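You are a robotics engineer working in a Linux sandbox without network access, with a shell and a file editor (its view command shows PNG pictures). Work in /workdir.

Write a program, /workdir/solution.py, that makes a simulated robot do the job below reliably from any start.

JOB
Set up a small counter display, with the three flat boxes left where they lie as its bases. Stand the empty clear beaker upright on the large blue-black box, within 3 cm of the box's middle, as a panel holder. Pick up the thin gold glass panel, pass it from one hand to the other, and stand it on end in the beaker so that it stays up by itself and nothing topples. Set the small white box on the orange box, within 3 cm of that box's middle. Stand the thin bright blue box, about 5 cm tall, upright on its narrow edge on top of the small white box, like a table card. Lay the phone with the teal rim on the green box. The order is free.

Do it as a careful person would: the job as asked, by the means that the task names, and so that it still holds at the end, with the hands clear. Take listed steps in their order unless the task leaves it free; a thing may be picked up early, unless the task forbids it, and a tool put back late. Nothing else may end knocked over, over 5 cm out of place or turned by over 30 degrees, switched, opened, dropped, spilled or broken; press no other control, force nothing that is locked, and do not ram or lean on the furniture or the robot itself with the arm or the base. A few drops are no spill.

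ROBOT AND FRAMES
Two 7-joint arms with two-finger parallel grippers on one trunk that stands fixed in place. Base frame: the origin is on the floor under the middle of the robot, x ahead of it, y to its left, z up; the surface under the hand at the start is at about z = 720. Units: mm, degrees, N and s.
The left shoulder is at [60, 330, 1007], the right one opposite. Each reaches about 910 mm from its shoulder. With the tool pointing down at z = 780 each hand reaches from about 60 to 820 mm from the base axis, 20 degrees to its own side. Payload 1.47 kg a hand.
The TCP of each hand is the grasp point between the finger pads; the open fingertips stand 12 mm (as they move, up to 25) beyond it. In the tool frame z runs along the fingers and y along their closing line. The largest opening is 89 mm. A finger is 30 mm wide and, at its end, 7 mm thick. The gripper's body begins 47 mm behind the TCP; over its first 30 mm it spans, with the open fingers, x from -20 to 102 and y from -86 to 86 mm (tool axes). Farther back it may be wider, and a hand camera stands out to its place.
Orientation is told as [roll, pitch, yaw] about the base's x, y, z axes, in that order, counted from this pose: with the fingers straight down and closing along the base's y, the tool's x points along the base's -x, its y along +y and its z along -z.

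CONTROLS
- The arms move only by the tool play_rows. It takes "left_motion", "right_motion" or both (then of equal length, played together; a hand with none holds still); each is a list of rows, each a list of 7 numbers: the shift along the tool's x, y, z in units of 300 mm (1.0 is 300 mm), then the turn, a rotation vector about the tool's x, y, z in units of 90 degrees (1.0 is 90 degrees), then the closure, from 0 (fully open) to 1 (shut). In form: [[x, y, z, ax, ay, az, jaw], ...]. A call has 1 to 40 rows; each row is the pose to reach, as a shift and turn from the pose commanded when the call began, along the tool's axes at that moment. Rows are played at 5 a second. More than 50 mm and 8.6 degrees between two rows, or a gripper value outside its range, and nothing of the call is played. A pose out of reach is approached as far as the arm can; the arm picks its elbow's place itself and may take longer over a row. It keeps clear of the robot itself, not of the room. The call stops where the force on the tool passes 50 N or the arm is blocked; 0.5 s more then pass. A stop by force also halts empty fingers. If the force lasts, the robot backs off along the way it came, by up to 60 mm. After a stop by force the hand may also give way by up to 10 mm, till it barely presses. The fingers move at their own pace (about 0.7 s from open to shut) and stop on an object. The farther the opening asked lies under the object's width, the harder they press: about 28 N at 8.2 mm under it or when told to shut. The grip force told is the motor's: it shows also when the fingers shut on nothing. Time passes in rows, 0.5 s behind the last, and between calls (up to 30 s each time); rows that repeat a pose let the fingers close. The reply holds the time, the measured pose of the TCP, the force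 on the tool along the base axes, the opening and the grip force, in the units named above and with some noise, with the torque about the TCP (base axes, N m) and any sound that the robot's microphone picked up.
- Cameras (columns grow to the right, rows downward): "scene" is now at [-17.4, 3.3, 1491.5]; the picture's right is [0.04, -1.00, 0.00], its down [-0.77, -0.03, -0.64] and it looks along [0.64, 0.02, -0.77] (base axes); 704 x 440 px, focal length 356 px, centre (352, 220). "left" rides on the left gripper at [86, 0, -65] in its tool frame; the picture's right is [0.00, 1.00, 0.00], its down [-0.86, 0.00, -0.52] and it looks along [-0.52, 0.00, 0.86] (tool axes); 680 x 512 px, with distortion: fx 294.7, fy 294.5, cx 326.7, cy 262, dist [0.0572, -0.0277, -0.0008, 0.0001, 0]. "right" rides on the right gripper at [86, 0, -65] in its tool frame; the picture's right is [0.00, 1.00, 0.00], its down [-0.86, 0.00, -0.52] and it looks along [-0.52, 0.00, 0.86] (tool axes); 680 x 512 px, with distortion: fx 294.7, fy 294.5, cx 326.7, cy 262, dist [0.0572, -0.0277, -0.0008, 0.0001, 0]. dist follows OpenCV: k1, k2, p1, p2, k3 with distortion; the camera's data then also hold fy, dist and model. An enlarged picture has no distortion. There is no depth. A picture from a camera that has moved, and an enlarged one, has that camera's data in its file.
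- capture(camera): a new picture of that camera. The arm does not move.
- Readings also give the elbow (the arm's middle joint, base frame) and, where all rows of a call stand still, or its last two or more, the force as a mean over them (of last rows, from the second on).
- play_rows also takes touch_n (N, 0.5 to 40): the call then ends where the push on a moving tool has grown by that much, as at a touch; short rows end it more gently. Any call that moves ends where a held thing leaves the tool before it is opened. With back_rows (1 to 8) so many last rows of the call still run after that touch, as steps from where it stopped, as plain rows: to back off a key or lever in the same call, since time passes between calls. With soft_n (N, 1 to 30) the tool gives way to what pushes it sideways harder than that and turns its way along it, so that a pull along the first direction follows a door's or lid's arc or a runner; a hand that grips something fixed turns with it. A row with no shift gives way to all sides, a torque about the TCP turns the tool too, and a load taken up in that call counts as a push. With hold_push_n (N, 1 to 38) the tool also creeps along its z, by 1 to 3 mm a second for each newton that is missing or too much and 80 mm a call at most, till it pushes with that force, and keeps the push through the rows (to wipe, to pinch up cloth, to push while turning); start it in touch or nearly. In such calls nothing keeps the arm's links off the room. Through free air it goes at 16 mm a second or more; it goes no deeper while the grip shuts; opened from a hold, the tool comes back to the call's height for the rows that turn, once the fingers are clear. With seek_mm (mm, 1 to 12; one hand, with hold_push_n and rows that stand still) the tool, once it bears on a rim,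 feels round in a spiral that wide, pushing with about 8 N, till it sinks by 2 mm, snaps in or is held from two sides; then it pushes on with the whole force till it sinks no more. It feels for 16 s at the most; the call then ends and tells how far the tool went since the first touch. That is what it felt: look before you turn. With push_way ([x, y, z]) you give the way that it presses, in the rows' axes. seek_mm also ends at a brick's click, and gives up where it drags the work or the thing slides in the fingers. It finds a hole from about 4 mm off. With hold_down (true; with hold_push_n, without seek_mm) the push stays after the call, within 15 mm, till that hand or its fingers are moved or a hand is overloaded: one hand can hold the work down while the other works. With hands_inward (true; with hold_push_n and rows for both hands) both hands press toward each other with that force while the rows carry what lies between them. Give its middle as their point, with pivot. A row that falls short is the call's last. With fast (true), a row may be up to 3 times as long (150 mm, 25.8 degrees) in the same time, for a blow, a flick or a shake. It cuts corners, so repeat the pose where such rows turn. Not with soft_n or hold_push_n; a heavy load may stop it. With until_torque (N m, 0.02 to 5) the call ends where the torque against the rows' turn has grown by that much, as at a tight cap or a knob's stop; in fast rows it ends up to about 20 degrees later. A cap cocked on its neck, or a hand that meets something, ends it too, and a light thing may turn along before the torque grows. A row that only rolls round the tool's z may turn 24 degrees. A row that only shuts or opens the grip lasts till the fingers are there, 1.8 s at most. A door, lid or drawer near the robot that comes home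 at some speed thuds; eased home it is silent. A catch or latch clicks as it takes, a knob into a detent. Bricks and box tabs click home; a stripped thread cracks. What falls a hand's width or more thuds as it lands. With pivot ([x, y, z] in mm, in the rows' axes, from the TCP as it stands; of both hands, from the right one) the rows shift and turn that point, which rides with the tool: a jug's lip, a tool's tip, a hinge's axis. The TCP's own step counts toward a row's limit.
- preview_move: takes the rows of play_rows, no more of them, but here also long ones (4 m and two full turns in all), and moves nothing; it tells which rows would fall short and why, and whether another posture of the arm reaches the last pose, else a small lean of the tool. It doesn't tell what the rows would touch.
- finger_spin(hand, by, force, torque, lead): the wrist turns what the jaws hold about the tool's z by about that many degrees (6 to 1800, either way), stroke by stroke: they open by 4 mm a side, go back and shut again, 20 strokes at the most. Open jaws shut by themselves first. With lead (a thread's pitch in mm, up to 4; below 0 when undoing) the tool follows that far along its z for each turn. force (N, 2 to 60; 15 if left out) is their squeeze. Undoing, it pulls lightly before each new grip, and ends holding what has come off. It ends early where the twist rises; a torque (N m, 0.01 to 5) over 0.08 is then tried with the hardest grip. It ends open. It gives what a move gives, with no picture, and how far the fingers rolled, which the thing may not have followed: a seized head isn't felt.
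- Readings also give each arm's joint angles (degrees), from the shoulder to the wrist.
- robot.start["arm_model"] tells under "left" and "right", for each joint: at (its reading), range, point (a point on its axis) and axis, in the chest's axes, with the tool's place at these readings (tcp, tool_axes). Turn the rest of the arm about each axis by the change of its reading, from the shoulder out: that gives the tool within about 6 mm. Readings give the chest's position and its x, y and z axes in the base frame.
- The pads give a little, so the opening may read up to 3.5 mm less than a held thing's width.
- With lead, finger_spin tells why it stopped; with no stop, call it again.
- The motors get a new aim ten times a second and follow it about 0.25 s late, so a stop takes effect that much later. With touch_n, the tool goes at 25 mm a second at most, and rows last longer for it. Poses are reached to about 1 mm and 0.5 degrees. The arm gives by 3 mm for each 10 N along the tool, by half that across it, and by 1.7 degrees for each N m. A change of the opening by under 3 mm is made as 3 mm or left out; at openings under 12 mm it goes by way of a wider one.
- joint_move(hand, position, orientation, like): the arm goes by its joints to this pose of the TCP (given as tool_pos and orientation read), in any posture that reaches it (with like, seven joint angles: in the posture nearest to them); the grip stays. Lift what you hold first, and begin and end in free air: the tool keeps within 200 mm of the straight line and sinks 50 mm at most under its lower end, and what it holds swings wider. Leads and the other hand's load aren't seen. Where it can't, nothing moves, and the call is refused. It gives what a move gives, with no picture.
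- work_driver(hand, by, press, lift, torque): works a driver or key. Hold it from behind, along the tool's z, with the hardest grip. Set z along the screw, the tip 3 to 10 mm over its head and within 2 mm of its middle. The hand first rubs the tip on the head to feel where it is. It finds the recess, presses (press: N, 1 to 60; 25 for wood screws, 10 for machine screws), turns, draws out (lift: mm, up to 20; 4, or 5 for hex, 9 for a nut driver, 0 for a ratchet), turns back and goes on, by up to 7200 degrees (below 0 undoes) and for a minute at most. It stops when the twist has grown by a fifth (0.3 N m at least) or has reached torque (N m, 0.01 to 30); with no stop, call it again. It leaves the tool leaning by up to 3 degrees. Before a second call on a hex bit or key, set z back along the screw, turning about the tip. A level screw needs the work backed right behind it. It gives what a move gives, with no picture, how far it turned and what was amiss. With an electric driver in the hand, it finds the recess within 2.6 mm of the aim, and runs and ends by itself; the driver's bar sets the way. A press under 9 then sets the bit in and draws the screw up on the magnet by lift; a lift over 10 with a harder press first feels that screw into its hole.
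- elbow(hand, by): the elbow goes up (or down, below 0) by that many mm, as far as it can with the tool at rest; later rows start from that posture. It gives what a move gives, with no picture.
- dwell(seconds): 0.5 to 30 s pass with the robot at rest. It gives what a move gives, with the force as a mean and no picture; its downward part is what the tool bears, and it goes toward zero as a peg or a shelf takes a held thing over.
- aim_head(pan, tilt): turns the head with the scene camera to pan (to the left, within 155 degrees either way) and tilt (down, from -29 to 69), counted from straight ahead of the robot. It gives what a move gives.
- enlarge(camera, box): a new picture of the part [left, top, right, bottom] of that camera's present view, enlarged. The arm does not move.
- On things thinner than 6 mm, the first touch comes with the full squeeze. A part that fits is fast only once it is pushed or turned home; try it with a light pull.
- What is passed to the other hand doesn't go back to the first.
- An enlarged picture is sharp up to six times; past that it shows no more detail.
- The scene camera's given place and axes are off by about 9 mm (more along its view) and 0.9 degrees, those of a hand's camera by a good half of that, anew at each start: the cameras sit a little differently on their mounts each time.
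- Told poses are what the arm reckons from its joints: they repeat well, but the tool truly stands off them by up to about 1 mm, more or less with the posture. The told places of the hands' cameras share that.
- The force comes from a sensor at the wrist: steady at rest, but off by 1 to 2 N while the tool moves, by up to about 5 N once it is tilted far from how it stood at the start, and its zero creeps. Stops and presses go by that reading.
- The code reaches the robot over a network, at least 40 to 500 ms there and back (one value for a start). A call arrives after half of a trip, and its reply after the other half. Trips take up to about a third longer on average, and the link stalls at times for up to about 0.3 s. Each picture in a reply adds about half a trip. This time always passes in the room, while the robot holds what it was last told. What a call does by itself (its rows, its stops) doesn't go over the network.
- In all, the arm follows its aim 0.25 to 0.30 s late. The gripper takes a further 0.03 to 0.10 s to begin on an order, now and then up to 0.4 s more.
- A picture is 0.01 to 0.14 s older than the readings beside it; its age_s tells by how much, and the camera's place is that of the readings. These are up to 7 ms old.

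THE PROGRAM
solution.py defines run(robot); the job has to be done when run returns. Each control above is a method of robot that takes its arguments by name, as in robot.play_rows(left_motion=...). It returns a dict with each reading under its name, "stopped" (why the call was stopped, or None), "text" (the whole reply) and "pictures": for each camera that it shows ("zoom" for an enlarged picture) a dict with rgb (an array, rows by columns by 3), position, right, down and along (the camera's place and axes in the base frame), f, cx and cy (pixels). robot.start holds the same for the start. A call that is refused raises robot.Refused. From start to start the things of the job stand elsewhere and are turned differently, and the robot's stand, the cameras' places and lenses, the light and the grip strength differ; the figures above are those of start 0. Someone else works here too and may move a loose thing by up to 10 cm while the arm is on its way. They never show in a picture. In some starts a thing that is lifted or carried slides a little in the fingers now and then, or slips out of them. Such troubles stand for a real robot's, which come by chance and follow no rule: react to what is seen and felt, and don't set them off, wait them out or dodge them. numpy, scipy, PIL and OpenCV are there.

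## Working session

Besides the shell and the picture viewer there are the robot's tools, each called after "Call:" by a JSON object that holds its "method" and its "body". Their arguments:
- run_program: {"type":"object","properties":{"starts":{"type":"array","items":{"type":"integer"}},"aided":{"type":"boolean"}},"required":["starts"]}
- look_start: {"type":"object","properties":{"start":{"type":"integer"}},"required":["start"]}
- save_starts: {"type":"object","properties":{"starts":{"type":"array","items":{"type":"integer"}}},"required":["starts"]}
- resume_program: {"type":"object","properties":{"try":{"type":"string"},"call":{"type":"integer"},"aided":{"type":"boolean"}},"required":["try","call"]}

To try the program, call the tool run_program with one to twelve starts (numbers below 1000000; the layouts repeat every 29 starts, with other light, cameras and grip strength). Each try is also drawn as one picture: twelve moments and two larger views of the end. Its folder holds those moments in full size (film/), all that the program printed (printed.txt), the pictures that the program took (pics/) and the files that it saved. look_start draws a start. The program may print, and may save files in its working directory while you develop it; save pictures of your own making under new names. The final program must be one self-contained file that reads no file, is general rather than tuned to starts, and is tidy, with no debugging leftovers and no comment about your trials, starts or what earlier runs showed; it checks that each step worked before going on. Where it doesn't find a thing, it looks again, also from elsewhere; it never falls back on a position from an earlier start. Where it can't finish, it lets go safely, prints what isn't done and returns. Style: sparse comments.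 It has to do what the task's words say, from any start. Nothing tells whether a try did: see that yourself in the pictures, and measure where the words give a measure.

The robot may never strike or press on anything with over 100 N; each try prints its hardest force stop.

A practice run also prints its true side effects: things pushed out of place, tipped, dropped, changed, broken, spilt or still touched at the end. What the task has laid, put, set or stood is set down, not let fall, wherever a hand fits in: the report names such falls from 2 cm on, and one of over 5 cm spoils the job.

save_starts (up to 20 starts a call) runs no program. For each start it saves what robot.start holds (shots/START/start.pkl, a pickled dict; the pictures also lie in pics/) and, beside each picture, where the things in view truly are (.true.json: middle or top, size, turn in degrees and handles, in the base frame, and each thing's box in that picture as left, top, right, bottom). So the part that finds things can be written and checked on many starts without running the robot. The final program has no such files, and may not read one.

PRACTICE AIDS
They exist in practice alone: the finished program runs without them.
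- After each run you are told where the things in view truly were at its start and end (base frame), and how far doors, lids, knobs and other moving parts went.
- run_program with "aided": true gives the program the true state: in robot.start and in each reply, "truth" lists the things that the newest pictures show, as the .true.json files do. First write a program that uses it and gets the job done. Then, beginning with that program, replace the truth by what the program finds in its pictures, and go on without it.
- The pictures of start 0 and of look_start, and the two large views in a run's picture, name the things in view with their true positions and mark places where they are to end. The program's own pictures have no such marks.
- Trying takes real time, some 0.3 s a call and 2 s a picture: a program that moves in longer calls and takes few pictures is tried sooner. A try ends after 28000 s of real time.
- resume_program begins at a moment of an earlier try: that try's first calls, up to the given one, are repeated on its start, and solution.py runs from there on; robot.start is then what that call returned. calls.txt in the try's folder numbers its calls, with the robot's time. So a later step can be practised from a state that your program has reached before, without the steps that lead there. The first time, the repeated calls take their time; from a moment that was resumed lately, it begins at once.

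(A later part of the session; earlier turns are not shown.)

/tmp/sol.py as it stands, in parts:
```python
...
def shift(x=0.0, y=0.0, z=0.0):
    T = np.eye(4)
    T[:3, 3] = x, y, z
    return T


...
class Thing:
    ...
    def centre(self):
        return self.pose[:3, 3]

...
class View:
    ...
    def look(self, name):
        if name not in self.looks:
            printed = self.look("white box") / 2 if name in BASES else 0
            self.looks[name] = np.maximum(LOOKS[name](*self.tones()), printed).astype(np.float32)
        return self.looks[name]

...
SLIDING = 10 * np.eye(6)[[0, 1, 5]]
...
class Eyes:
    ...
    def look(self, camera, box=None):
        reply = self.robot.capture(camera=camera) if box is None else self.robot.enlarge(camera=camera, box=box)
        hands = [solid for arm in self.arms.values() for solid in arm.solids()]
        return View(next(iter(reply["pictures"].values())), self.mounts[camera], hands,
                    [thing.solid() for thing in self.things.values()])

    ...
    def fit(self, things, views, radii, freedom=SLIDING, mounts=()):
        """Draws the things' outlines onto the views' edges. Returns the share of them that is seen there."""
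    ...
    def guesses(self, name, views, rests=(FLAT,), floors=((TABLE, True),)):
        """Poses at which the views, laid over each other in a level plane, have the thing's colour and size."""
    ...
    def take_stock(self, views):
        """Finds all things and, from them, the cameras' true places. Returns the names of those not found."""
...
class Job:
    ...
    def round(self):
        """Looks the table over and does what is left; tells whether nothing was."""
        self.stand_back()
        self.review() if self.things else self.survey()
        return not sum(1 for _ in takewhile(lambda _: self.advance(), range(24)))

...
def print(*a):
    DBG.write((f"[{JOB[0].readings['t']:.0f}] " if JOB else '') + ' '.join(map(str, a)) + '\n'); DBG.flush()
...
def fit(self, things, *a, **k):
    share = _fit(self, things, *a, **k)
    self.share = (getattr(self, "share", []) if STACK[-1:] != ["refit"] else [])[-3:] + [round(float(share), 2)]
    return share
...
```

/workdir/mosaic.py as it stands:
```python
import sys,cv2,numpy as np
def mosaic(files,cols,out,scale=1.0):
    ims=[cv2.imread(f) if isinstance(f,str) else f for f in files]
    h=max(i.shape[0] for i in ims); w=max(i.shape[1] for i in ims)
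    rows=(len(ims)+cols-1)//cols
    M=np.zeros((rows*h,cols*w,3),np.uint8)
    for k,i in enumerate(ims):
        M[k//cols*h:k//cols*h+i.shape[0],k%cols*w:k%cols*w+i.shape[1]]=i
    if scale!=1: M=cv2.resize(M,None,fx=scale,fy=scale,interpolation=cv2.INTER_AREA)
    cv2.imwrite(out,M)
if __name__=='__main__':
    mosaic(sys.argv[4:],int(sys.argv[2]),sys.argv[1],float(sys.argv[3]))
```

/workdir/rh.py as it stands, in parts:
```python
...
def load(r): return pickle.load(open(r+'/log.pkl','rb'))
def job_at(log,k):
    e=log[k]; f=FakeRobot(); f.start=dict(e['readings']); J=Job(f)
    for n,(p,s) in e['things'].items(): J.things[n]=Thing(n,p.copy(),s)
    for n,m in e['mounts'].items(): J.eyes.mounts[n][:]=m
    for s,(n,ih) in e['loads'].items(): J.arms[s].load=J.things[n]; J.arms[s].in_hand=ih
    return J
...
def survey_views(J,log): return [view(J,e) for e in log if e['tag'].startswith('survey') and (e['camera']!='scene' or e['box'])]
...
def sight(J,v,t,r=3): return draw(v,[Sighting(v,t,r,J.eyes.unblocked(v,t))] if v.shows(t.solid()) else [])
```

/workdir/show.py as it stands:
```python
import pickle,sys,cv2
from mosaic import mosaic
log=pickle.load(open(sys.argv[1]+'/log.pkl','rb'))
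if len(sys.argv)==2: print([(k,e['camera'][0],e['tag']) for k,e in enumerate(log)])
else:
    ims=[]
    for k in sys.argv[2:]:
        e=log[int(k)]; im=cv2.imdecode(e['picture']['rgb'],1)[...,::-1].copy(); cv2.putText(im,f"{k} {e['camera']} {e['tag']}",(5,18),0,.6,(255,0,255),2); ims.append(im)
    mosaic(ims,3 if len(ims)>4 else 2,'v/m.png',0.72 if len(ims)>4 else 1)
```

Call:
{"method": "run_program", "body": {"starts": [7,24,2,5,9,10,12,14,16,19,20,21], "aided": true}}

```text
start 7: the program ran to its end; ended at 302 s after 136 calls; force stops 0; side effects: none; picture: runs/015_start7/film.png
truly, at the start (base frame, mm): clear water beaker middle [540.0, -150.0, 778.0], turned 90.0 degrees; screen box middle [573.0, 64.0, 737.0], turned -34.0 degrees; gold glass back middle [780.0, -50.0, 816.0], turned 90.0 degrees; wipes box middle [724.0, 221.0, 733.0], turned -80.0 degrees; back cover box middle [557.0, 361.0, 732.0], turned -174.0 degrees; blue flux box middle [670.0, 397.0, 745.0], turned -27.0 degrees; teal phone middle [809.0, 98.0, 724.0], turned 18.0 degrees; battery box middle [519.0, -333.0, 731.0], turned -171.0 degrees
truly, at the end (base frame, mm): clear water beaker middle [573.0, 66.0, 813.0], turned -79.0 degrees; screen box middle [573.0, 64.0, 737.0], turned -34.0 degrees; gold glass back middle [573.0, 66.0, 857.0], turned 173.0 degrees; wipes box middle [558.0, 362.0, 758.0], turned -174.0 degrees; back cover box middle [557.0, 361.0, 732.0], turned -174.0 degrees; blue flux box middle [560.0, 362.0, 796.0], turned -175.0 degrees; teal phone middle [516.0, -336.0, 746.0], turned -6.0 degrees; battery box middle [519.0, -333.0, 731.0], turned -171.0 degrees; red phone middle [550.0, 600.0, 724.0], turned 90.0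 degrees
truly, parts that move: new phone battery pull tab turns from -9 (shut) to 180 (open) degrees: -9 at the start, -9 to -9 on the way, -9 at the end; ports drawer slides from 0 (shut) to 105 (open) mm: 0 at the start, 0 to 0 on the way, 0 at the end; charge key slides from 0 (shut) to 2 (open) mm: -0 at the start, -0 to -0 on the way, -0 at the end; alcohol pump dish slides from 0 (shut) to 4 (open) mm: -0 at the start, -0 to -0 on the way, -0 at the end; flat phone battery lead turns from -10 (shut) to 170 (open) degrees: -0.1 at the start, -0.1 to -0.1 on the way, -0.1 at the end; brackets drawer slides from 0 (shut) to 105 (open) mm: 0 at the start, 0 to 0 on the way, 0 at the end; scrap drawer slides from 0 (shut) to 105 (open) mm: 0 at the start, 0 to 0 on the way, 0 at the end; cameras drawer slides from 0 (shut) to 105 (open) mm: 0 at the start, 0 to 0 on the way, 0 at the end

start 24: the program ran to its end; ended at 381 s after 184 calls; force stops 0; side effects: none; picture: runs/015_start24/film.png
truly, at the start (base frame, mm): clear water beaker middle [490.0, -150.0, 778.0], turned 90.0 degrees; screen box middle [421.0, 67.0, 737.0], turned -38.0 degrees; gold glass back middle [730.0, -50.0, 816.0], turned 90.0 degrees; wipes box middle [602.0, 182.0, 733.0], turned -30.0 degrees; back cover box middle [413.0, 310.0, 732.0], turned 26.0 degrees; blue flux box middle [686.0, 332.0, 745.0], turned -73.0 degrees; teal phone middle [782.0, 185.0, 724.0], turned -19.0 degrees; battery box middle [439.0, -332.0, 731.0], turned -86.0 degrees
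truly, at the end (base frame, mm): clear water beaker middle [419.0, 68.0, 813.0], turned -129.0 degrees; screen box middle [421.0, 67.0, 737.0], turned -38.0 degrees; gold glass back middle [418.0, 67.0, 857.0], turned -125.0 degrees; wipes box middle [413.0, 311.0, 758.0], turned -64.0 degrees; back cover box middle [413.0, 310.0, 732.0], turned 26.0 degrees; blue flux box middle [413.0, 311.0, 796.0], turned -64.0 degrees; teal phone middle [443.0, -331.0, 746.0], turned 94.0 degrees; battery box middle [439.0, -332.0, 731.0], turned -86.0 degrees; red phone middle [500.0, 600.0, 724.0], turned 90.0 degrees; charge key middle [666.0, -575.0, 742.0], slid to -0.0 (shut 0.0, open 2.0)
truly, parts that move: charge key slides from 0 (shut) to 2 (open) mm: -0 at the start, -0 to -0 on the way, -0 at the end; new phone battery pull tab turns from -9 (shut) to 180 (open) degrees: -9 at the start, -9 to -9 on the way, -9 at the end; ports drawer slides from 0 (shut) to 105 (open) mm: 0 at the start, 0 to 0 on the way, 0 at the end; brackets drawer slides from 0 (shut) to 105 (open) mm: 0 at the start, 0 to 0 on the way, 0 at the end; new phone battery lead turns from -10 (shut) to 170 (open) degrees: -0.1 at the start, -0.1 to -0.1 on the way, -0.1 at the end; alcohol pump dish slides from 0 (shut) to 4 (open) mm: -0 at the start, -0 to -0 on the way, -0 at the end; flat phone battery lead turns from -10 (shut) to 170 (open) degrees: -0.1 at the start, -0.1 to -0.1 on the way, -0.1 at the end; scrap drawer slides from 0 (shut) to 105 (open) mm: 0 at the start, 0 to 0 on the way, 0 at the end

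start 2: the program ran to its end; ended at 307 s after 129 calls; force stops 0; side effects: none; picture: runs/015_start2/film.png
truly, at the start (base frame, mm): clear water beaker middle [540.0, -150.0, 778.0], turned 90.0 degrees; screen box middle [506.0, 92.0, 737.0], turned -5.0 degrees; gold glass back middle [780.0, -50.0, 816.0], turned 90.0 degrees; wipes box middle [703.0, 278.0, 733.0], turned 86.0 degrees; back cover box middle [466.0, 325.0, 732.0], turned -9.0 degrees; blue flux box middle [694.0, 353.0, 745.0], turned 140.0 degrees; teal phone middle [734.0, 124.0, 724.0], turned -70.0 degrees; battery box middle [484.0, -303.0, 731.0], turned -132.0 degrees
truly, at the end (base frame, mm): clear water beaker middle [506.0, 90.0, 813.0], turned 85.0 degrees; screen box middle [506.0, 92.0, 737.0], turned -5.0 degrees; gold glass back middle [506.0, 90.0, 857.0], turned -96.0 degrees; wipes box middle [464.0, 327.0, 758.0], turned 172.0 degrees; back cover box middle [466.0, 325.0, 732.0], turned -9.0 degrees; blue flux box middle [465.0, 329.0, 796.0], turned 82.0 degrees; teal phone middle [485.0, -304.0, 746.0], turned -132.0 degrees; battery box middle [484.0, -303.0, 731.0], turned -132.0 degrees; red phone middle [550.0, 600.0, 724.0], turned 90.0 degrees
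truly, parts that move: new phone battery pull tab turns from -9 (shut) to 180 (open) degrees: -9 at the start, -9 to -9 on the way, -9 at the end; ports drawer slides from 0 (shut) to 105 (open) mm: 0 at the start, 0 to 0 on the way, 0 at the end; charge key slides from 0 (shut) to 2 (open) mm: -0 at the start, -0 to -0 on the way, -0 at the end; alcohol pump dish slides from 0 (shut) to 4 (open) mm: -0 at the start, -0 to -0 on the way, -0 at the end; flat phone battery lead turns from -10 (shut) to 170 (open) degrees: -0.1 at the start, -0.1 to -0.1 on the way, -0.1 at the end; brackets drawer slides from 0 (shut) to 105 (open) mm: 0 at the start, 0 to 0 on the way, 0 at the end; scrap drawer slides from 0 (shut) to 105 (open) mm: 0 at the start, 0 to 0 on the way, 0 at the end; new phone battery lead turns from -10 (shut) to 170 (open) degrees: -0.1 at the start, -0.1 to -0.1 on the way, -0.1 at the end

start 5: the program ran to its end; ended at 352 s after 155 calls; force stops 0; side effects: none; picture: runs/015_start5/film.png
truly, at the start (base frame, mm): clear water beaker middle [540.0, -150.0, 778.0], turned 90.0 degrees; screen box middle [498.0, 2.0, 737.0], turned 59.0 degrees; gold glass back middle [780.0, -50.0, 816.0], turned 90.0 degrees; wipes box middle [651.0, 281.0, 733.0], turned 6.0 degrees; back cover box middle [522.0, 327.0, 732.0], turned -143.0 degrees; blue flux box middle [703.0, 373.0, 745.0], turned -66.0 degrees; teal phone middle [619.0, 168.0, 724.0], turned 92.0 degrees; battery box middle [487.0, -316.0, 731.0], turned -61.0 degrees
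truly, at the end (base frame, mm): clear water beaker middle [498.0, 3.0, 813.0], turned 147.0 degrees; screen box middle [498.0, 2.0, 737.0], turned 59.0 degrees; gold glass back middle [499.0, 1.0, 856.0], turned -63.0 degrees; wipes box middle [522.0, 328.0, 758.0], turned -53.0 degrees; back cover box middle [522.0, 327.0, 732.0], turned -143.0 degrees; blue flux box middle [523.0, 328.0, 796.0], turned -53.0 degrees; teal phone middle [488.0, -318.0, 746.0], turned -61.0 degrees; battery box middle [487.0, -316.0, 731.0], turned -61.0 degrees; red phone middle [550.0, 600.0, 724.0], turned 90.0 degrees
truly, parts that move: new phone battery pull tab turns from -9 (shut) to 180 (open) degrees: -9 at the start, -9 to -9 on the way, -9 at the end; ports drawer slides from 0 (shut) to 105 (open) mm: 0 at the start, 0 to 0 on the way, 0 at the end; charge key slides from 0 (shut) to 2 (open) mm: -0 at the start, -0 to -0 on the way, -0 at the end; alcohol pump dish slides from 0 (shut) to 4 (open) mm: -0 at the start, -0 to -0 on the way, -0 at the end; flat phone battery lead turns from -10 (shut) to 170 (open) degrees: -0.1 at the start, -0.1 to -0.1 on the way, -0.1 at the end; brackets drawer slides from 0 (shut) to 105 (open) mm: 0 at the start, 0 to 0 on the way, 0 at the end; scrap drawer slides from 0 (shut) to 105 (open) mm: 0 at the start, 0 to 0 on the way, 0 at the end; cameras drawer slides from 0 (shut) to 105 (open) mm: 0 at the start, 0 to 0 on the way, 0 at the end

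start 9: the program ran to its end; ended at 321 s after 136 calls; force stops 0; side effects: none; picture: runs/015_start9/film.png
truly, at the start (base frame, mm): clear water beaker middle [540.0, -200.0, 778.0], turned 90.0 degrees; screen box middle [560.0, 41.0, 737.0], turned -22.0 degrees; gold glass back middle [780.0, -100.0, 816.0], turned 90.0 degrees; wipes box middle [822.0, 222.0, 733.0], turned 90.0 degrees; back cover box middle [554.0, 262.0, 732.0], turned 135.0 degrees; blue flux box middle [732.0, 354.0, 745.0], turned -17.0 degrees; teal phone middle [753.0, 97.0, 724.0], turned 142.0 degrees; battery box middle [518.0, -372.0, 731.0], turned -125.0 degrees
truly, at the end (base frame, mm): clear water beaker middle [564.0, 42.0, 813.0], turned -95.0 degrees; screen box middle [560.0, 41.0, 737.0], turned -22.0 degrees; gold glass back middle [563.0, 42.0, 858.0], turned 169.0 degrees; wipes box middle [553.0, 261.0, 758.0], turned -45.0 degrees; back cover box middle [554.0, 262.0, 732.0], turned 135.0 degrees; blue flux box middle [553.0, 259.0, 796.0], turned 135.0 degrees; teal phone middle [519.0, -375.0, 746.0], turned -140.0 degrees; battery box middle [518.0, -372.0, 731.0], turned -125.0 degrees; red phone middle [550.0, 550.0, 724.0], turned 90.0 degrees
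truly, parts that move: new phone battery pull tab turns from -9 (shut) to 180 (open) degrees: -9 at the start, -9 to -9 on the way, -9 at the end; ports drawer slides from 0 (shut) to 105 (open) mm: 0 at the start, 0 to 0 on the way, 0 at the end; brackets drawer slides from 0 (shut) to 105 (open) mm: 0 at the start, 0 to 0 on the way, 0 at the end; alcohol pump dish slides from 0 (shut) to 4 (open) mm: -0 at the start, -0 to -0 on the way, -0 at the end; charge key slides from 0 (shut) to 2 (open) mm: -0 at the start, -0 to -0 on the way, -0 at the end; new phone battery lead turns from -10 (shut) to 170 (open) degrees: -0.1 at the start, -0.1 to -0.1 on the way, -0.1 at the end; scrap drawer slides from 0 (shut) to 105 (open) mm: 0 at the start, 0 to 0 on the way, 0 at the end; cameras drawer slides from 0 (shut) to 105 (open) mm: 0 at the start, 0 to 0 on the way, 0 at the end

start 10: the program ran to its end; ended at 364 s after 152 calls; force stops 0; side effects: none; picture: runs/015_start10/film.png
truly, at the start (base frame, mm): clear water beaker middle [540.0, -250.0, 778.0], turned 90.0 degrees; screen box middle [540.0, -75.0, 737.0], turned 143.0 degrees; gold glass back middle [780.0, -150.0, 816.0], turned 90.0 degrees; wipes box middle [700.0, 115.0, 733.0], turned -94.0 degrees; back cover box middle [486.0, 150.0, 732.0], turned -174.0 degrees; blue flux box middle [713.0, 318.0, 745.0], turned 84.0 degrees; teal phone middle [721.0, -19.0, 724.0], turned 164.0 degrees; battery box middle [570.0, -375.0, 731.0], turned -103.0 degrees
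truly, at the end (base frame, mm): clear water beaker middle [540.0, -250.0, 778.0], turned 90.0 degrees; screen box middle [540.0, -75.0, 737.0], turned 143.0 degrees; gold glass back middle [780.0, -150.0, 816.0], turned 90.0 degrees; wipes box middle [486.0, 149.0, 758.0], turned 96.0 degrees; back cover box middle [486.0, 150.0, 732.0], turned -174.0 degrees; blue flux box middle [486.0, 147.0, 796.0], turned 6.0 degrees; teal phone middle [570.0, -375.0, 746.0], turned -103.0 degrees; battery box middle [570.0, -375.0, 731.0], turned -103.0 degrees; red phone middle [550.0, 500.0, 724.0], turned 90.0 degrees
truly, parts that move: new phone battery pull tab turns from -9 (shut) to 180 (open) degrees: -9 at the start, -9 to -9 on the way, -9 at the end; ports drawer slides from 0 (shut) to 105 (open) mm: 0 at the start, 0 to 0 on the way, 0 at the end; brackets drawer slides from 0 (shut) to 105 (open) mm: 0 at the start, 0 to 0 on the way, 0 at the end; scrap drawer slides from 0 (shut) to 105 (open) mm: 0 at the start, 0 to 0 on the way, 0 at the end; alcohol pump dish slides from 0 (shut) to 4 (open) mm: -0 at the start, -0 to -0 on the way, -0 at the end; new phone battery lead turns from -10 (shut) to 170 (open) degrees: -0.1 at the start, -0.1 to -0.1 on the way, -0.1 at the end; cameras drawer slides from 0 (shut) to 105 (open) mm: 0 at the start, 0 to 0 on the way, 0 at the end; trays drawer slides from 0 (shut) to 105 (open) mm: 0 at the start, 0 to 0 on the way, 0 at the end

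start 12: the program ran to its end; ended at 283 s after 134 calls; force stops 0; side effects: none; picture: runs/015_start12/film.png
truly, at the start (base frame, mm): clear water beaker middle [490.0, -150.0, 778.0], turned 90.0 degrees; screen box middle [521.0, 14.0, 737.0], turned -159.0 degrees; gold glass back middle [730.0, -50.0, 816.0], turned 90.0 degrees; wipes box middle [754.0, 220.0, 733.0], turned -160.0 degrees; back cover box middle [520.0, 330.0, 732.0], turned 43.0 degrees; blue flux box middle [728.0, 410.0, 745.0], turned 99.0 degrees; teal phone middle [577.0, 174.0, 724.0], turned 88.0 degrees; battery box middle [443.0, -360.0, 731.0], turned 117.0 degrees
truly, at the end (base frame, mm): clear water beaker middle [516.0, 14.0, 813.0], turned 112.0 degrees; screen box middle [521.0, 14.0, 737.0], turned -159.0 degrees; gold glass back middle [517.0, 14.0, 857.0], turned 48.0 degrees; wipes box middle [519.0, 332.0, 758.0], turned 43.0 degrees; back cover box middle [520.0, 330.0, 732.0], turned 43.0 degrees; blue flux box middle [520.0, 332.0, 796.0], turned 42.0 degrees; teal phone middle [445.0, -361.0, 746.0], turned -63.0 degrees; battery box middle [443.0, -360.0, 731.0], turned 117.0 degrees; red phone middle [500.0, 600.0, 724.0], turned 90.0 degrees; charge key middle [666.0, -575.0, 742.0], slid to -0.0 (shut 0.0, open 2.0)
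truly, parts that move: charge key slides from 0 (shut) to 2 (open) mm: -0 at the start, -0 to -0 on the way, -0 at the end; new phone battery pull tab turns from -9 (shut) to 180 (open) degrees: -9 at the start, -9 to -9 on the way, -9 at the end; ports drawer slides from 0 (shut) to 105 (open) mm: 0 at the start, 0 to 0 on the way, 0 at the end; brackets drawer slides from 0 (shut) to 105 (open) mm: 0 at the start, 0 to 0 on the way, 0 at the end; new phone battery lead turns from -10 (shut) to 170 (open) degrees: -0.1 at the start, -0.1 to -0.1 on the way, -0.1 at the end; alcohol pump dish slides from 0 (shut) to 4 (open) mm: -0 at the start, -0 to -0 on the way, -0 at the end; flat phone battery lead turns from -10 (shut) to 170 (open) degrees: -0.1 at the start, -0.1 to -0.1 on the way, -0.1 at the end; old phone battery pull tab turns from -9 (shut) to 180 (open) degrees: -9 at the start, -9 to -9 on the way, -9 at the end

start 14: the program ran to its end; ended at 346 s after 144 calls; force stops 0; side effects: none; picture: runs/015_start14/film.png
truly, at the start (base frame, mm): clear water beaker middle [490.0, -150.0, 778.0], turned 90.0 degrees; screen box middle [441.0, 135.0, 737.0], turned -65.0 degrees; gold glass back middle [730.0, -50.0, 816.0], turned 90.0 degrees; wipes box middle [690.0, 186.0, 733.0], turned -5.0 degrees; back cover box middle [435.0, 302.0, 732.0], turned -86.0 degrees; blue flux box middle [619.0, 384.0, 745.0], turned -164.0 degrees; teal phone middle [675.0, 54.0, 724.0], turned -98.0 degrees; battery box middle [462.0, -293.0, 731.0], turned -59.0 degrees
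truly, at the end (base frame, mm): clear water beaker middle [441.0, 136.0, 813.0], turned -155.0 degrees; screen box middle [441.0, 135.0, 737.0], turned -65.0 degrees; gold glass back middle [440.0, 136.0, 857.0], turned -166.0 degrees; wipes box middle [434.0, 303.0, 758.0], turned 94.0 degrees; back cover box middle [435.0, 302.0, 732.0], turned -86.0 degrees; blue flux box middle [435.0, 304.0, 796.0], turned -87.0 degrees; teal phone middle [465.0, -291.0, 746.0], turned 120.0 degrees; battery box middle [462.0, -293.0, 731.0], turned -59.0 degrees; red phone middle [500.0, 600.0, 724.0], turned 90.0 degrees; charge key middle [666.0, -575.0, 742.0], slid to -0.0 (shut 0.0, open 2.0)
truly, parts that move: charge key slides from 0 (shut) to 2 (open) mm: -0 at the start, -0 to -0 on the way, -0 at the end; new phone battery pull tab turns from -9 (shut) to 180 (open) degrees: -9 at the start, -9 to -9 on the way, -9 at the end; ports drawer slides from 0 (shut) to 105 (open) mm: 0 at the start, 0 to 0 on the way, 0 at the end; brackets drawer slides from 0 (shut) to 105 (open) mm: 0 at the start, 0 to 0 on the way, 0 at the end; new phone battery lead turns from -10 (shut) to 170 (open) degrees: -0.1 at the start, -0.1 to -0.1 on the way, -0.1 at the end; alcohol pump dish slides from 0 (shut) to 4 (open) mm: -0 at the start, -0 to -0 on the way, -0 at the end; flat phone battery lead turns from -10 (shut) to 170 (open) degrees: -0.1 at the start, -0.1 to -0.1 on the way, -0.1 at the end; old phone battery pull tab turns from -9 (shut) to 180 (open) degrees: -9 at the start, -9 to -9 on the way, -9 at the end

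start 16: the program ran to its end; ended at 273 s after 133 calls; force stops 0; side effects: none; picture: runs/015_start16/film.png
truly, at the start (base frame, mm): clear water beaker middle [540.0, -150.0, 778.0], turned 90.0 degrees; screen box middle [479.0, 69.0, 737.0], turned -1.0 degrees; gold glass back middle [780.0, -50.0, 816.0], turned 90.0 degrees; wipes box middle [614.0, 196.0, 733.0], turned 49.0 degrees; back cover box middle [469.0, 281.0, 732.0], turned -176.0 degrees; blue flux box middle [610.0, 306.0, 745.0], turned 86.0 degrees; teal phone middle [659.0, -69.0, 724.0], turned -171.0 degrees; battery box middle [587.0, -350.0, 731.0], turned 103.0 degrees
truly, at the end (base frame, mm): clear water beaker middle [476.0, 69.0, 813.0], turned 88.0 degrees; screen box middle [479.0, 69.0, 737.0], turned -1.0 degrees; gold glass back middle [476.0, 68.0, 857.0], turned -31.0 degrees; wipes box middle [468.0, 283.0, 758.0], turned 3.0 degrees; back cover box middle [469.0, 281.0, 732.0], turned -176.0 degrees; blue flux box middle [468.0, 284.0, 796.0], turned 93.0 degrees; teal phone middle [586.0, -347.0, 746.0], turned 100.0 degrees; battery box middle [587.0, -350.0, 731.0], turned 103.0 degrees; red phone middle [550.0, 600.0, 724.0], turned 90.0 degrees
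truly, parts that move: new phone battery pull tab turns from -9 (shut) to 180 (open) degrees: -9 at the start, -9 to -9 on the way, -9 at the end; ports drawer slides from 0 (shut) to 105 (open) mm: 0 at the start, 0 to 0 on the way, 0 at the end; charge key slides from 0 (shut) to 2 (open) mm: -0 at the start, -0 to -0 on the way, -0 at the end; alcohol pump dish slides from 0 (shut) to 4 (open) mm: -0 at the start, -0 to -0 on the way, -0 at the end; brackets drawer slides from 0 (shut) to 105 (open) mm: 0 at the start, 0 to 0 on the way, 0 at the end; scrap drawer slides from 0 (shut) to 105 (open) mm: 0 at the start, 0 to 0 on the way, 0 at the end; heat dial turns from 0 (shut) to 270 (open) degrees: 0 at the start, 0 to 0 on the way, 0 at the end

start 19: the program ran to its end; ended at 401 s after 183 calls; force stops 0; side effects: none; picture: runs/015_start19/film.png
truly, at the start (base frame, mm): clear water beaker middle [540.0, -150.0, 778.0], turned 90.0 degrees; screen box middle [482.0, 25.0, 737.0], turned -171.0 degrees; gold glass back middle [780.0, -50.0, 816.0], turned 90.0 degrees; wipes box middle [687.0, 193.0, 733.0], turned -6.0 degrees; back cover box middle [550.0, 274.0, 732.0], turned 149.0 degrees; blue flux box middle [684.0, 321.0, 745.0], turned -28.0 degrees; teal phone middle [653.0, -22.0, 724.0], turned -94.0 degrees; battery box middle [608.0, -411.0, 731.0], turned -73.0 degrees
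truly, at the end (base frame, mm): clear water beaker middle [485.0, 25.0, 813.0], turned 98.0 degrees; screen box middle [482.0, 25.0, 737.0], turned -171.0 degrees; gold glass back middle [485.0, 25.0, 857.0], turned 97.0 degrees; wipes box middle [550.0, 274.0, 758.0], turned 59.0 degrees; back cover box middle [550.0, 274.0, 732.0], turned 149.0 degrees; blue flux box middle [547.0, 268.0, 796.0], turned -31.0 degrees; teal phone middle [609.0, -412.0, 746.0], turned -72.0 degrees; battery box middle [608.0, -411.0, 731.0], turned -73.0 degrees; red phone middle [550.0, 600.0, 724.0], turned 90.0 degrees
truly, parts that move: new phone battery pull tab turns from -9 (shut) to 180 (open) degrees: -9 at the start, -9 to -9 on the way, -9 at the end; ports drawer slides from 0 (shut) to 105 (open) mm: 0 at the start, 0 to 0 on the way, 0 at the end; charge key slides from 0 (shut) to 2 (open) mm: -0 at the start, -0 to -0 on the way, -0 at the end; alcohol pump dish slides from 0 (shut) to 4 (open) mm: -0 at the start, -0 to -0 on the way, -0 at the end; brackets drawer slides from 0 (shut) to 105 (open) mm: 0 at the start, 0 to 0 on the way, 0 at the end; new phone battery lead turns from -10 (shut) to 170 (open) degrees: -0.1 at the start, -0.1 to -0.1 on the way, -0.1 at the end; scrap drawer slides from 0 (shut) to 105 (open) mm: 0 at the start, 0 to 0 on the way, 0 at the end; cameras drawer slides from 0 (shut) to 105 (open) mm: 0 at the start, 0 to 0 on the way, 0 at the end

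start 20: the program ran to its end; ended at 259 s after 130 calls; force stops 0; side effects: none; picture: runs/015_start20/film.png
truly, at the start (base frame, mm): clear water beaker middle [540.0, -150.0, 778.0], turned 90.0 degrees; screen box middle [533.0, 21.0, 737.0], turned 119.0 degrees; gold glass back middle [780.0, -50.0, 816.0], turned 90.0 degrees; wipes box middle [602.0, 165.0, 733.0], turned -33.0 degrees; back cover box middle [469.0, 250.0, 732.0], turned -91.0 degrees; blue flux box middle [627.0, 334.0, 745.0], turned 64.0 degrees; teal phone middle [784.0, 219.0, 724.0], turned -167.0 degrees; battery box middle [501.0, -287.0, 731.0], turned -24.0 degrees
truly, at the end (base frame, mm): clear water beaker middle [533.0, 22.0, 813.0], turned -48.0 degrees; screen box middle [533.0, 21.0, 737.0], turned 119.0 degrees; gold glass back middle [532.0, 21.0, 857.0], turned -131.0 degrees; wipes box middle [469.0, 249.0, 758.0], turned -1.0 degrees; back cover box middle [469.0, 250.0, 732.0], turned -91.0 degrees; blue flux box middle [469.0, 250.0, 796.0], turned 89.0 degrees; teal phone middle [501.0, -290.0, 746.0], turned 171.0 degrees; battery box middle [501.0, -287.0, 731.0], turned -24.0 degrees; red phone middle [550.0, 600.0, 724.0], turned 90.0 degrees
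truly, parts that move: new phone battery pull tab turns from -9 (shut) to 180 (open) degrees: -9 at the start, -9 to -9 on the way, -9 at the end; ports drawer slides from 0 (shut) to 105 (open) mm: 0 at the start, 0 to 0 on the way, 0 at the end; charge key slides from 0 (shut) to 2 (open) mm: -0 at the start, -0 to -0 on the way, -0 at the end; alcohol pump dish slides from 0 (shut) to 4 (open) mm: -0 at the start, -0 to -0 on the way, -0 at the end; brackets drawer slides from 0 (shut) to 105 (open) mm: 0 at the start, 0 to 0 on the way, 0 at the end; scrap drawer slides from 0 (shut) to 105 (open) mm: 0 at the start, 0 to 0 on the way, 0 at the end; cameras drawer slides from 0 (shut) to 105 (open) mm: 0 at the start, 0 to 0 on the way, 0 at the end; trays drawer slides from 0 (shut) to 105 (open) mm: 0 at the start, 0 to 0 on the way, 0 at the end

start 21: the program ran to its end; ended at 296 s after 134 calls; force stops 0; side effects: none; picture: runs/015_start21/film.png
truly, at the start (base frame, mm): clear water beaker middle [440.0, -150.0, 778.0], turned 90.0 degrees; screen box middle [361.0, 18.0, 737.0], turned -169.0 degrees; gold glass back middle [680.0, -50.0, 816.0], turned 90.0 degrees; wipes box middle [498.0, 249.0, 733.0], turned -67.0 degrees; back cover box middle [348.0, 265.0, 732.0], turned -169.0 degrees; blue flux box middle [533.0, 335.0, 745.0], turned 126.0 degrees; teal phone middle [700.0, 185.0, 724.0], turned -91.0 degrees; battery box middle [455.0, -295.0, 731.0], turned -111.0 degrees
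truly, at the end (base frame, mm): clear water beaker middle [362.0, 17.0, 813.0], turned 103.0 degrees; screen box middle [361.0, 18.0, 737.0], turned -169.0 degrees; gold glass back middle [363.0, 16.0, 857.0], turned -61.0 degrees; wipes box middle [346.0, 266.0, 758.0], turned -79.0 degrees; back cover box middle [348.0, 265.0, 732.0], turned -169.0 degrees; blue flux box middle [348.0, 265.0, 796.0], turned 101.0 degrees; teal phone middle [455.0, -297.0, 746.0], turned -111.0 degrees; battery box middle [455.0, -295.0, 731.0], turned -111.0 degrees; red phone middle [450.0, 600.0, 724.0], turned 90.0 degrees; charge key middle [616.0, -575.0, 742.0], slid to -0.0 (shut 0.0, open 2.0); battery charger middle [655.0, -530.0, 732.0], turned -90.0 degrees
truly, parts that move: charge key slides from 0 (shut) to 2 (open) mm: -0 at the start, -0 to -0 on the way, -0 at the end; new phone battery pull tab turns from -9 (shut) to 180 (open) degrees: -9 at the start, -9 to -9 on the way, -9 at the end; ports drawer slides from 0 (shut) to 105 (open) mm: 0 at the start, 0 to 0 on the way, 0 at the end; brackets drawer slides from 0 (shut) to 105 (open) mm: 0 at the start, 0 to 0 on the way, 0 at the end; new phone battery lead turns from -10 (shut) to 170 (open) degrees: -0.1 at the start, -0.1 to -0.1 on the way, -0.1 at the end; alcohol pump dish slides from 0 (shut) to 4 (open) mm: -0 at the start, -0 to -0 on the way, -0 at the end; flat phone battery lead turns from -10 (shut) to 170 (open) degrees: -0.1 at the start, -0.1 to -0.1 on the way, -0.1 at the end; old phone battery pull tab turns from -9 (shut) to 180 (open) degrees: -9 at the start, -9 to -9 on the way, -9 at the end
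```

```bash
cd /workdir; cat > brief.sh <<'EOF'
#!/bin/bash
# brief.sh 015
for r in runs/$1_*; do echo "== $r lower: $(grep 'above goal' $r/dbg.txt | awk '{print $NF}' | tr '\n' ' ') grip $(grep -m1 -o 'gap 7[0-9.]* grip [1-9][0-9.]*' $r/dbg.txt | awk '{print $NF}')"; grep -E "Setback|Not |SOUND|Traceback|< seek|< review \['|< take_stock \['|< sweep \['" $r/dbg.txt | cut -c1-170; done
EOF
chmod +x brief.sh; ./brief.sh 015; sed -n 1,40p runs/015_start10/dbg.txt | grep -v "< travel" | cut -c1-200
```

```text
== runs/015_start10 lower: 1.1 0.1 0.4  grip 19.8
[58]   < take_stock ['beaker']
[119]   < sweep ['beaker'] 
[119]   < take_stock ['beaker']
[306]   < sweep ['beaker'] 
[306]   < seek False beaker cpu 3.0
[363]   < sweep ['beaker'] 
[363]   < seek False beaker cpu 2.3
[363]  < review ['beaker'] cpu 8.8
[363] Not done: the beaker is not in its place at the dark box.
[363] Not done: the panel is not in its place at the beaker.
== runs/015_start12 lower: 0.2 4.1 3.7 0.6  grip 17.8
== runs/015_start14 lower: -0.2 1.2 0.2 0.1  grip 18.5
[122] Setback: the beaker did not stay where it was set
== runs/015_start16 lower: -2.6 -0.3 0.0 -0.0  grip 27.1
== runs/015_start19 lower: -0.5 8.0 0.4 -1.2  grip 20.8
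[284]     SOUND heard: thud
[289] Setback: the phone slipped out of the right hand
[358]   < sweep ['phone'] 
[358]   < seek True phone [630.1, -235.2, 724.0] yaw -2 tilt 0 ERR [0.1, -0.2, 0.0] 
== runs/015_start2 lower: 0.2 0.8 0.9 -0.4  grip 21.3
== runs/015_start20 lower: 0.6 1.4 0.6 -0.6  grip 26.5
== runs/015_start21 lower: 0.1 0.1 -0.8 0.0  grip 19.9
== runs/015_start24 lower: 1.1 2.6 5.1 4.8  grip 20.1
[112] Setback: the beaker did not stay where it was set
[273]     SOUND heard: thud
[276] Setback: the phone slipped out of the left hand
[339]   < sweep ['phone'] 
[339]   < seek True phone [718.5, 74.1, 724.0] yaw 156 tilt 0 ERR [0.5, 1.1, 0.0] cpu 1.5
== runs/015_start5 lower: 2.7 0.3 0.3  grip 16.3
[143] Setback: the phone slipped out of the right hand
[214]   < sweep ['phone'] 
[214]   < seek True phone [486.8, -318.9, 746.0] yaw 119 tilt 0 ERR [-1.2, -0.9, 0.0] 
== runs/015_start7 lower: 9.8 0.6 -0.5 1.4  grip 17.4
== runs/015_start9 lower: 0.2 0.1 1.2 0.2  grip 21.6
[0]  > survey (call 0 pic 0) 
[0]     aim_head  
[1]   > sweep (call 1 pic 0) 
[29]     elbow left 
[56]     joint_move right 
[58]   < sweep [] 
[58]   < take_stock ['beaker']
      panel [779.7, -150.5, 817.3] yaw -0 tilt 0 ERR [-0.3, -0.5, 1.3]
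      stand [779.7, -150.5, 768.1] yaw 0 tilt 0
      dark box [540.1, -75.0, 737.5] yaw 143 tilt 0 ERR [0.1, -0.0, 0.5]
      orange box [486.5, 149.6, 732.5] yaw 6 tilt 0 ERR [0.5, -0.4, 0.5]
      green box [569.7, -374.8, 731.0] yaw 77 tilt 0 ERR [-0.3, 0.2, 0.0]
      blue box [713.6, 316.8, 745.0] yaw 84 tilt 0 ERR [0.6, -1.2, 0.0]
      white box [699.9, 114.2, 733.0] yaw 86 tilt 0 ERR [-0.1, -0.8, 0.0]
      phone [721.8, -19.6, 724.0] yaw 164 tilt 0 ERR [0.8, -0.6, 0.0]
      {'scene': [3.6, -3.1, 7.0, -0.6, 0.7, -0.8], 'left': [0.8, 7.6, -4.4, 0.4, 0.4, 0.2], 'right': [2.4, 0.7, 5.9, 0.3, -0.2, -0.1]} cpu 7.4
[58]   > sweep (call 27 pic 11) 
[117]     joint_move right 
[119]   < sweep ['beaker'] 
```

```bash
cd /workdir && python3 show.py runs/015_start10 4 5 6 7 9 10; for s in 19 24 5; do echo == $s; grep -B9 -A1 "Setback: the phone" runs/015_start$s/dbg.txt | cut -c1-210; grep "pick_up.*phone" runs/015_start$s/dbg.txt; done
```

```text
== 19
[267]   < travel right [654.6, -21.6, 810.3] [0.1, -0.3, -3.8] gap 88.7 grip 0.1 F [0.1, -0.1, 0.0] span 595 J [14, 51, 21, 70, -18, 62, -140]  
[267]   < track True phone [653.5, -20.9, 724.0] yaw 86 tilt 0 ERR [0.5, 1.1, 0.0] share [0.75, 0.0, 0.03, 0.76] 
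[271]   < feel False right [653.5, -21.9, 738.8] [-0.3, -0.3, -3.9] gap 88.7 grip 0.0 F [0.1, 0.2, 0.1] span 593 J [15, 58, 19, 70, -20, 55, -138]  
[274]   < feel True right [653.4, -20.7, 731.8] [0.1, 0.2, -3.9] gap 88.7 grip 0.0 F [0.1, 0.0, 0.8] span 594 J [15, 59, 19, 70, -20, 55, -139] stopped in row 8 (right hand): the force on the tool changed by as
[282]   < set_opening right 62 gap 70.8 grip 20.0 F [0.2, -0.1, 0.0] 
[284]  > set_down (call 126 pic 30) phone right
[284]     SOUND heard: thud
[289]     !! left [360.2, 499.5, 1049.9] [-0.1, -0.2, -90.0] gap 88.7 grip 0.1 F [0.2, 0.4, 0.3] span 396 J [-20, -26, -8, 128, -3, 78, 64] stopped in row 21 (right hand): the held thing left the tool; the comm
[289]     !! right [628.9, -248.4, 930.7] [-0.3, 0.2, -95.2] gap 60.9 grip 0.0 F [-0.1, 0.4, -0.1] span 528 J [2, 22, 7, 94, -3, 64, -75] stopped in row 21 (right hand): the held thing left the tool; the comm
[289] Setback: the phone slipped out of the right hand
[291]  < set_opening right 81 gap 80.9 grip 0.0 F [0.1, 0.1, 0.1] 
[248]  > pick_up (call 115 pic 29) phone right own 0.0 lean 0
[358]  > pick_up (call 160 pic 44) phone right own 0.0 lean 0
== 24
[263]   < travel left [783.1, 185.9, 814.1] [-0.4, 37.9, -123.5] gap 88.8 grip 0.1 F [1.5, -0.4, -0.3] span 620 J [28, 62, -14, 56, -29, 58, 93]  
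[263]   < track True phone [781.8, 184.2, 724.0] yaw 161 tilt 0 ERR [-0.2, -0.8, 0.0] share [0.45, 0.0, 0.02, 0.98] 
[267]   < feel False left [781.5, 183.6, 743.7] [0.0, 38.1, -122.7] gap 88.8 grip 0.0 F [1.4, -0.9, -0.8] span 624 J [28, 70, -15, 53, -29, 54, 98]  
[268]   < feel True left [781.4, 183.8, 738.8] [0.0, 38.1, -122.7] gap 88.8 grip 0.1 F [1.9, -0.2, -0.2] span 625 J [28, 70, -15, 53, -29, 54, 98] stopped in row 5 (left hand): the force on the tool changed by 
[271]   < set_opening left 62 gap 75.3 grip 21.2 F [1.6, -0.7, -0.6] 
[273]  > set_down (call 126 pic 33) phone left
[273]     SOUND heard: thud
[276]     !! left [686.1, 39.1, 873.3] [1.0, 34.0, -138.8] gap 62.4 grip 0.0 F [1.6, -0.9, -0.7] span 571 J [41, 43, -11, 78, -32, 53, 93] stopped in row 9 (left hand): the held thing left the tool; the comman
[276]     !! right [360.2, -500.5, 1050.0] [0.0, -0.4, 90.4] gap 88.8 grip 0.1 F [-0.5, 0.1, -0.1] span 397 J [-26, -26, -3, 128, -1, 78, 61] stopped in row 9 (left hand): the held thing left the tool; the comm
[276] Setback: the phone slipped out of the left hand
[277]  < set_opening left 82 gap 82.3 grip 0.1 F [2.0, -0.7, -0.5] 
[252]  > pick_up (call 116 pic 32) phone left own 19.0 lean 38
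[339]  > pick_up (call 161 pic 47) phone right own 2.1 lean 20
== 5
[118]  > pick_up (call 53 pic 14) phone right own 0.8 lean 20
[123]   < travel right [621.0, 167.8, 812.1] [0.3, -19.9, 1.9] gap 88.8 grip 0.1 F [0.3, -0.2, 0.0] span 613 J [34, 59, 20, 59, -38, 53, -119]  
[123]   < track True phone [618.5, 167.3, 724.0] yaw 92 tilt 0 ERR [-0.5, -0.7, 0.0] share [0.59, 0.98, 0.0, 0.98] 
[127]   < feel False right [620.3, 167.7, 742.9] [0.3, -19.9, 1.8] gap 88.8 grip 0.1 F [0.6, 0.1, 0.1] span 615 J [35, 66, 18, 58, -40, 47, -116]  
[129]   < feel True right [620.0, 167.1, 737.4] [0.2, -20.4, 2.3] gap 88.8 grip 0.1 F [0.7, 0.1, 0.3] span 613 J [35, 66, 17, 59, -41, 46, -116] stopped in row 6 (right hand): the force on the tool changed by a
[133]   < set_opening right 62 gap 70.8 grip 26.8 F [-0.4, -0.4, 1.2] 
[135]  > set_down (call 61 pic 15) phone right
[143]     !! left [360.8, 499.5, 1051.4] [0.0, 0.1, -90.1] gap 88.8 grip 0.1 F [-0.1, 1.2, 0.5] span 397 J [-29, -26, 0, 128, 0, 78, 61] stopped in row 36 (right hand): the held thing left the tool; the comm
[143]     !! right [487.2, -319.0, 804.5] [0.1, -20.0, -150.9] gap 60.8 grip 0.1 F [-0.5, 0.6, -0.1] span 435 J [5, 19, 0, 119, -9, 60, -18] stopped in row 36 (right hand): the held thing left the tool; the com
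[143] Setback: the phone slipped out of the right hand
[145]  < set_opening right 81 gap 80.8 grip 0.0 F [-0.4, 0.6, 0.2] 
[118]  > pick_up (call 53 pic 14) phone right own 0.8 lean 20
```

View /workdir/v/m.png

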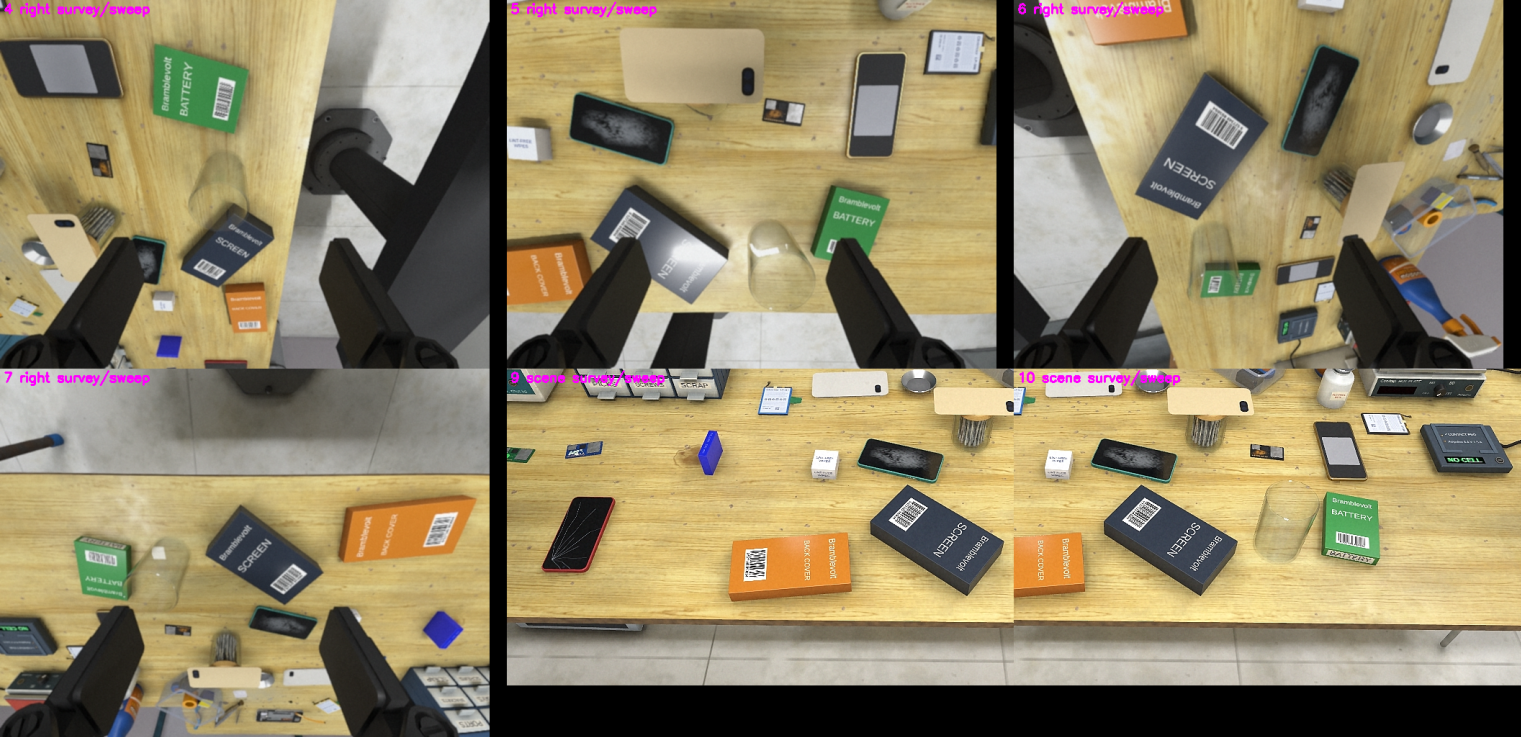

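```bash
cd /workdir && export OMP_NUM_THREADS=1 OPENBLAS_NUM_THREADS=1; cat > t_b10.py <<'EOF'
from rh import *
log=load('runs/015_start10'); J=job_at(log,0); views=survey_views(J,log)[:10]
print(J.eyes.take_stock(views))
g=J.eyes.guesses('beaker',views)
for l,p in g:
    t=Thing('beaker',p); sh=J.eyes.fit([t],views,(14,6,3)); print(round(l,2),p[:2,3],'->',t.centre.round(1),round(sh,2))
t=Thing('beaker',shift(540,-250,777.5)); print(J.eyes.fit([t],views,(8,5,3)),t.centre)
print([round(J.eyes.fit([Thing('beaker',t.pose)],[v],(3,),0.001*SLIDING),2) for v in views])
mosaic([(v.look('beaker')*255).astype(np.uint8)[...,None].repeat(3,2) for v in (views[k] for k in (4,5,7,9))]+[sight(J,views[k],t) for k in (5,9)],3,'v/m.png',0.72)
EOF
python3 t_b10.py; grep -h "< plan phone" runs/015_start19/dbg.txt
```

```text
['beaker']
0.18 [ 836. -368.] -> [ 844.1 -375.1  777.5] 0.17
0.18 [ 756. -184.] -> [ 758.5 -183.4  777.5] 0.13
0.17 [556. 576.] -> [557.3 583.  777.5] 0.07
0.17 [ 516. -232.] -> [ 527.1 -245.8  777.5] 0.19
0.17 [816. 532.] -> [813.9 521.7 777.5] 0.07
0.17 [ 756. -112.] -> [ 761.4 -114.4  777.5] 0.1
0.16 [ 972. -120.] -> [ 979.2 -117.6  777.5] 0.13
0.16 [864. -48.] -> [856.7 -45.8 777.5] 0.14
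0.87782044463533 [ 539.53004533 -249.86293608  777.5       ]
[np.float64(0.62), 0.0, np.float64(0.06), np.float64(0.5), np.float64(0.92), np.float64(0.95), np.float64(0.69), np.float64(0.87), 0.0, np.float64(0.87)]
[108]  < plan phone cost 1.5 right 
[144]  < plan phone cost 1.5 right 
[171]  < plan phone cost 1.5 right 
[248]  < plan phone cost 2.2 right 
[358]  < plan phone cost 0.1 right 
```

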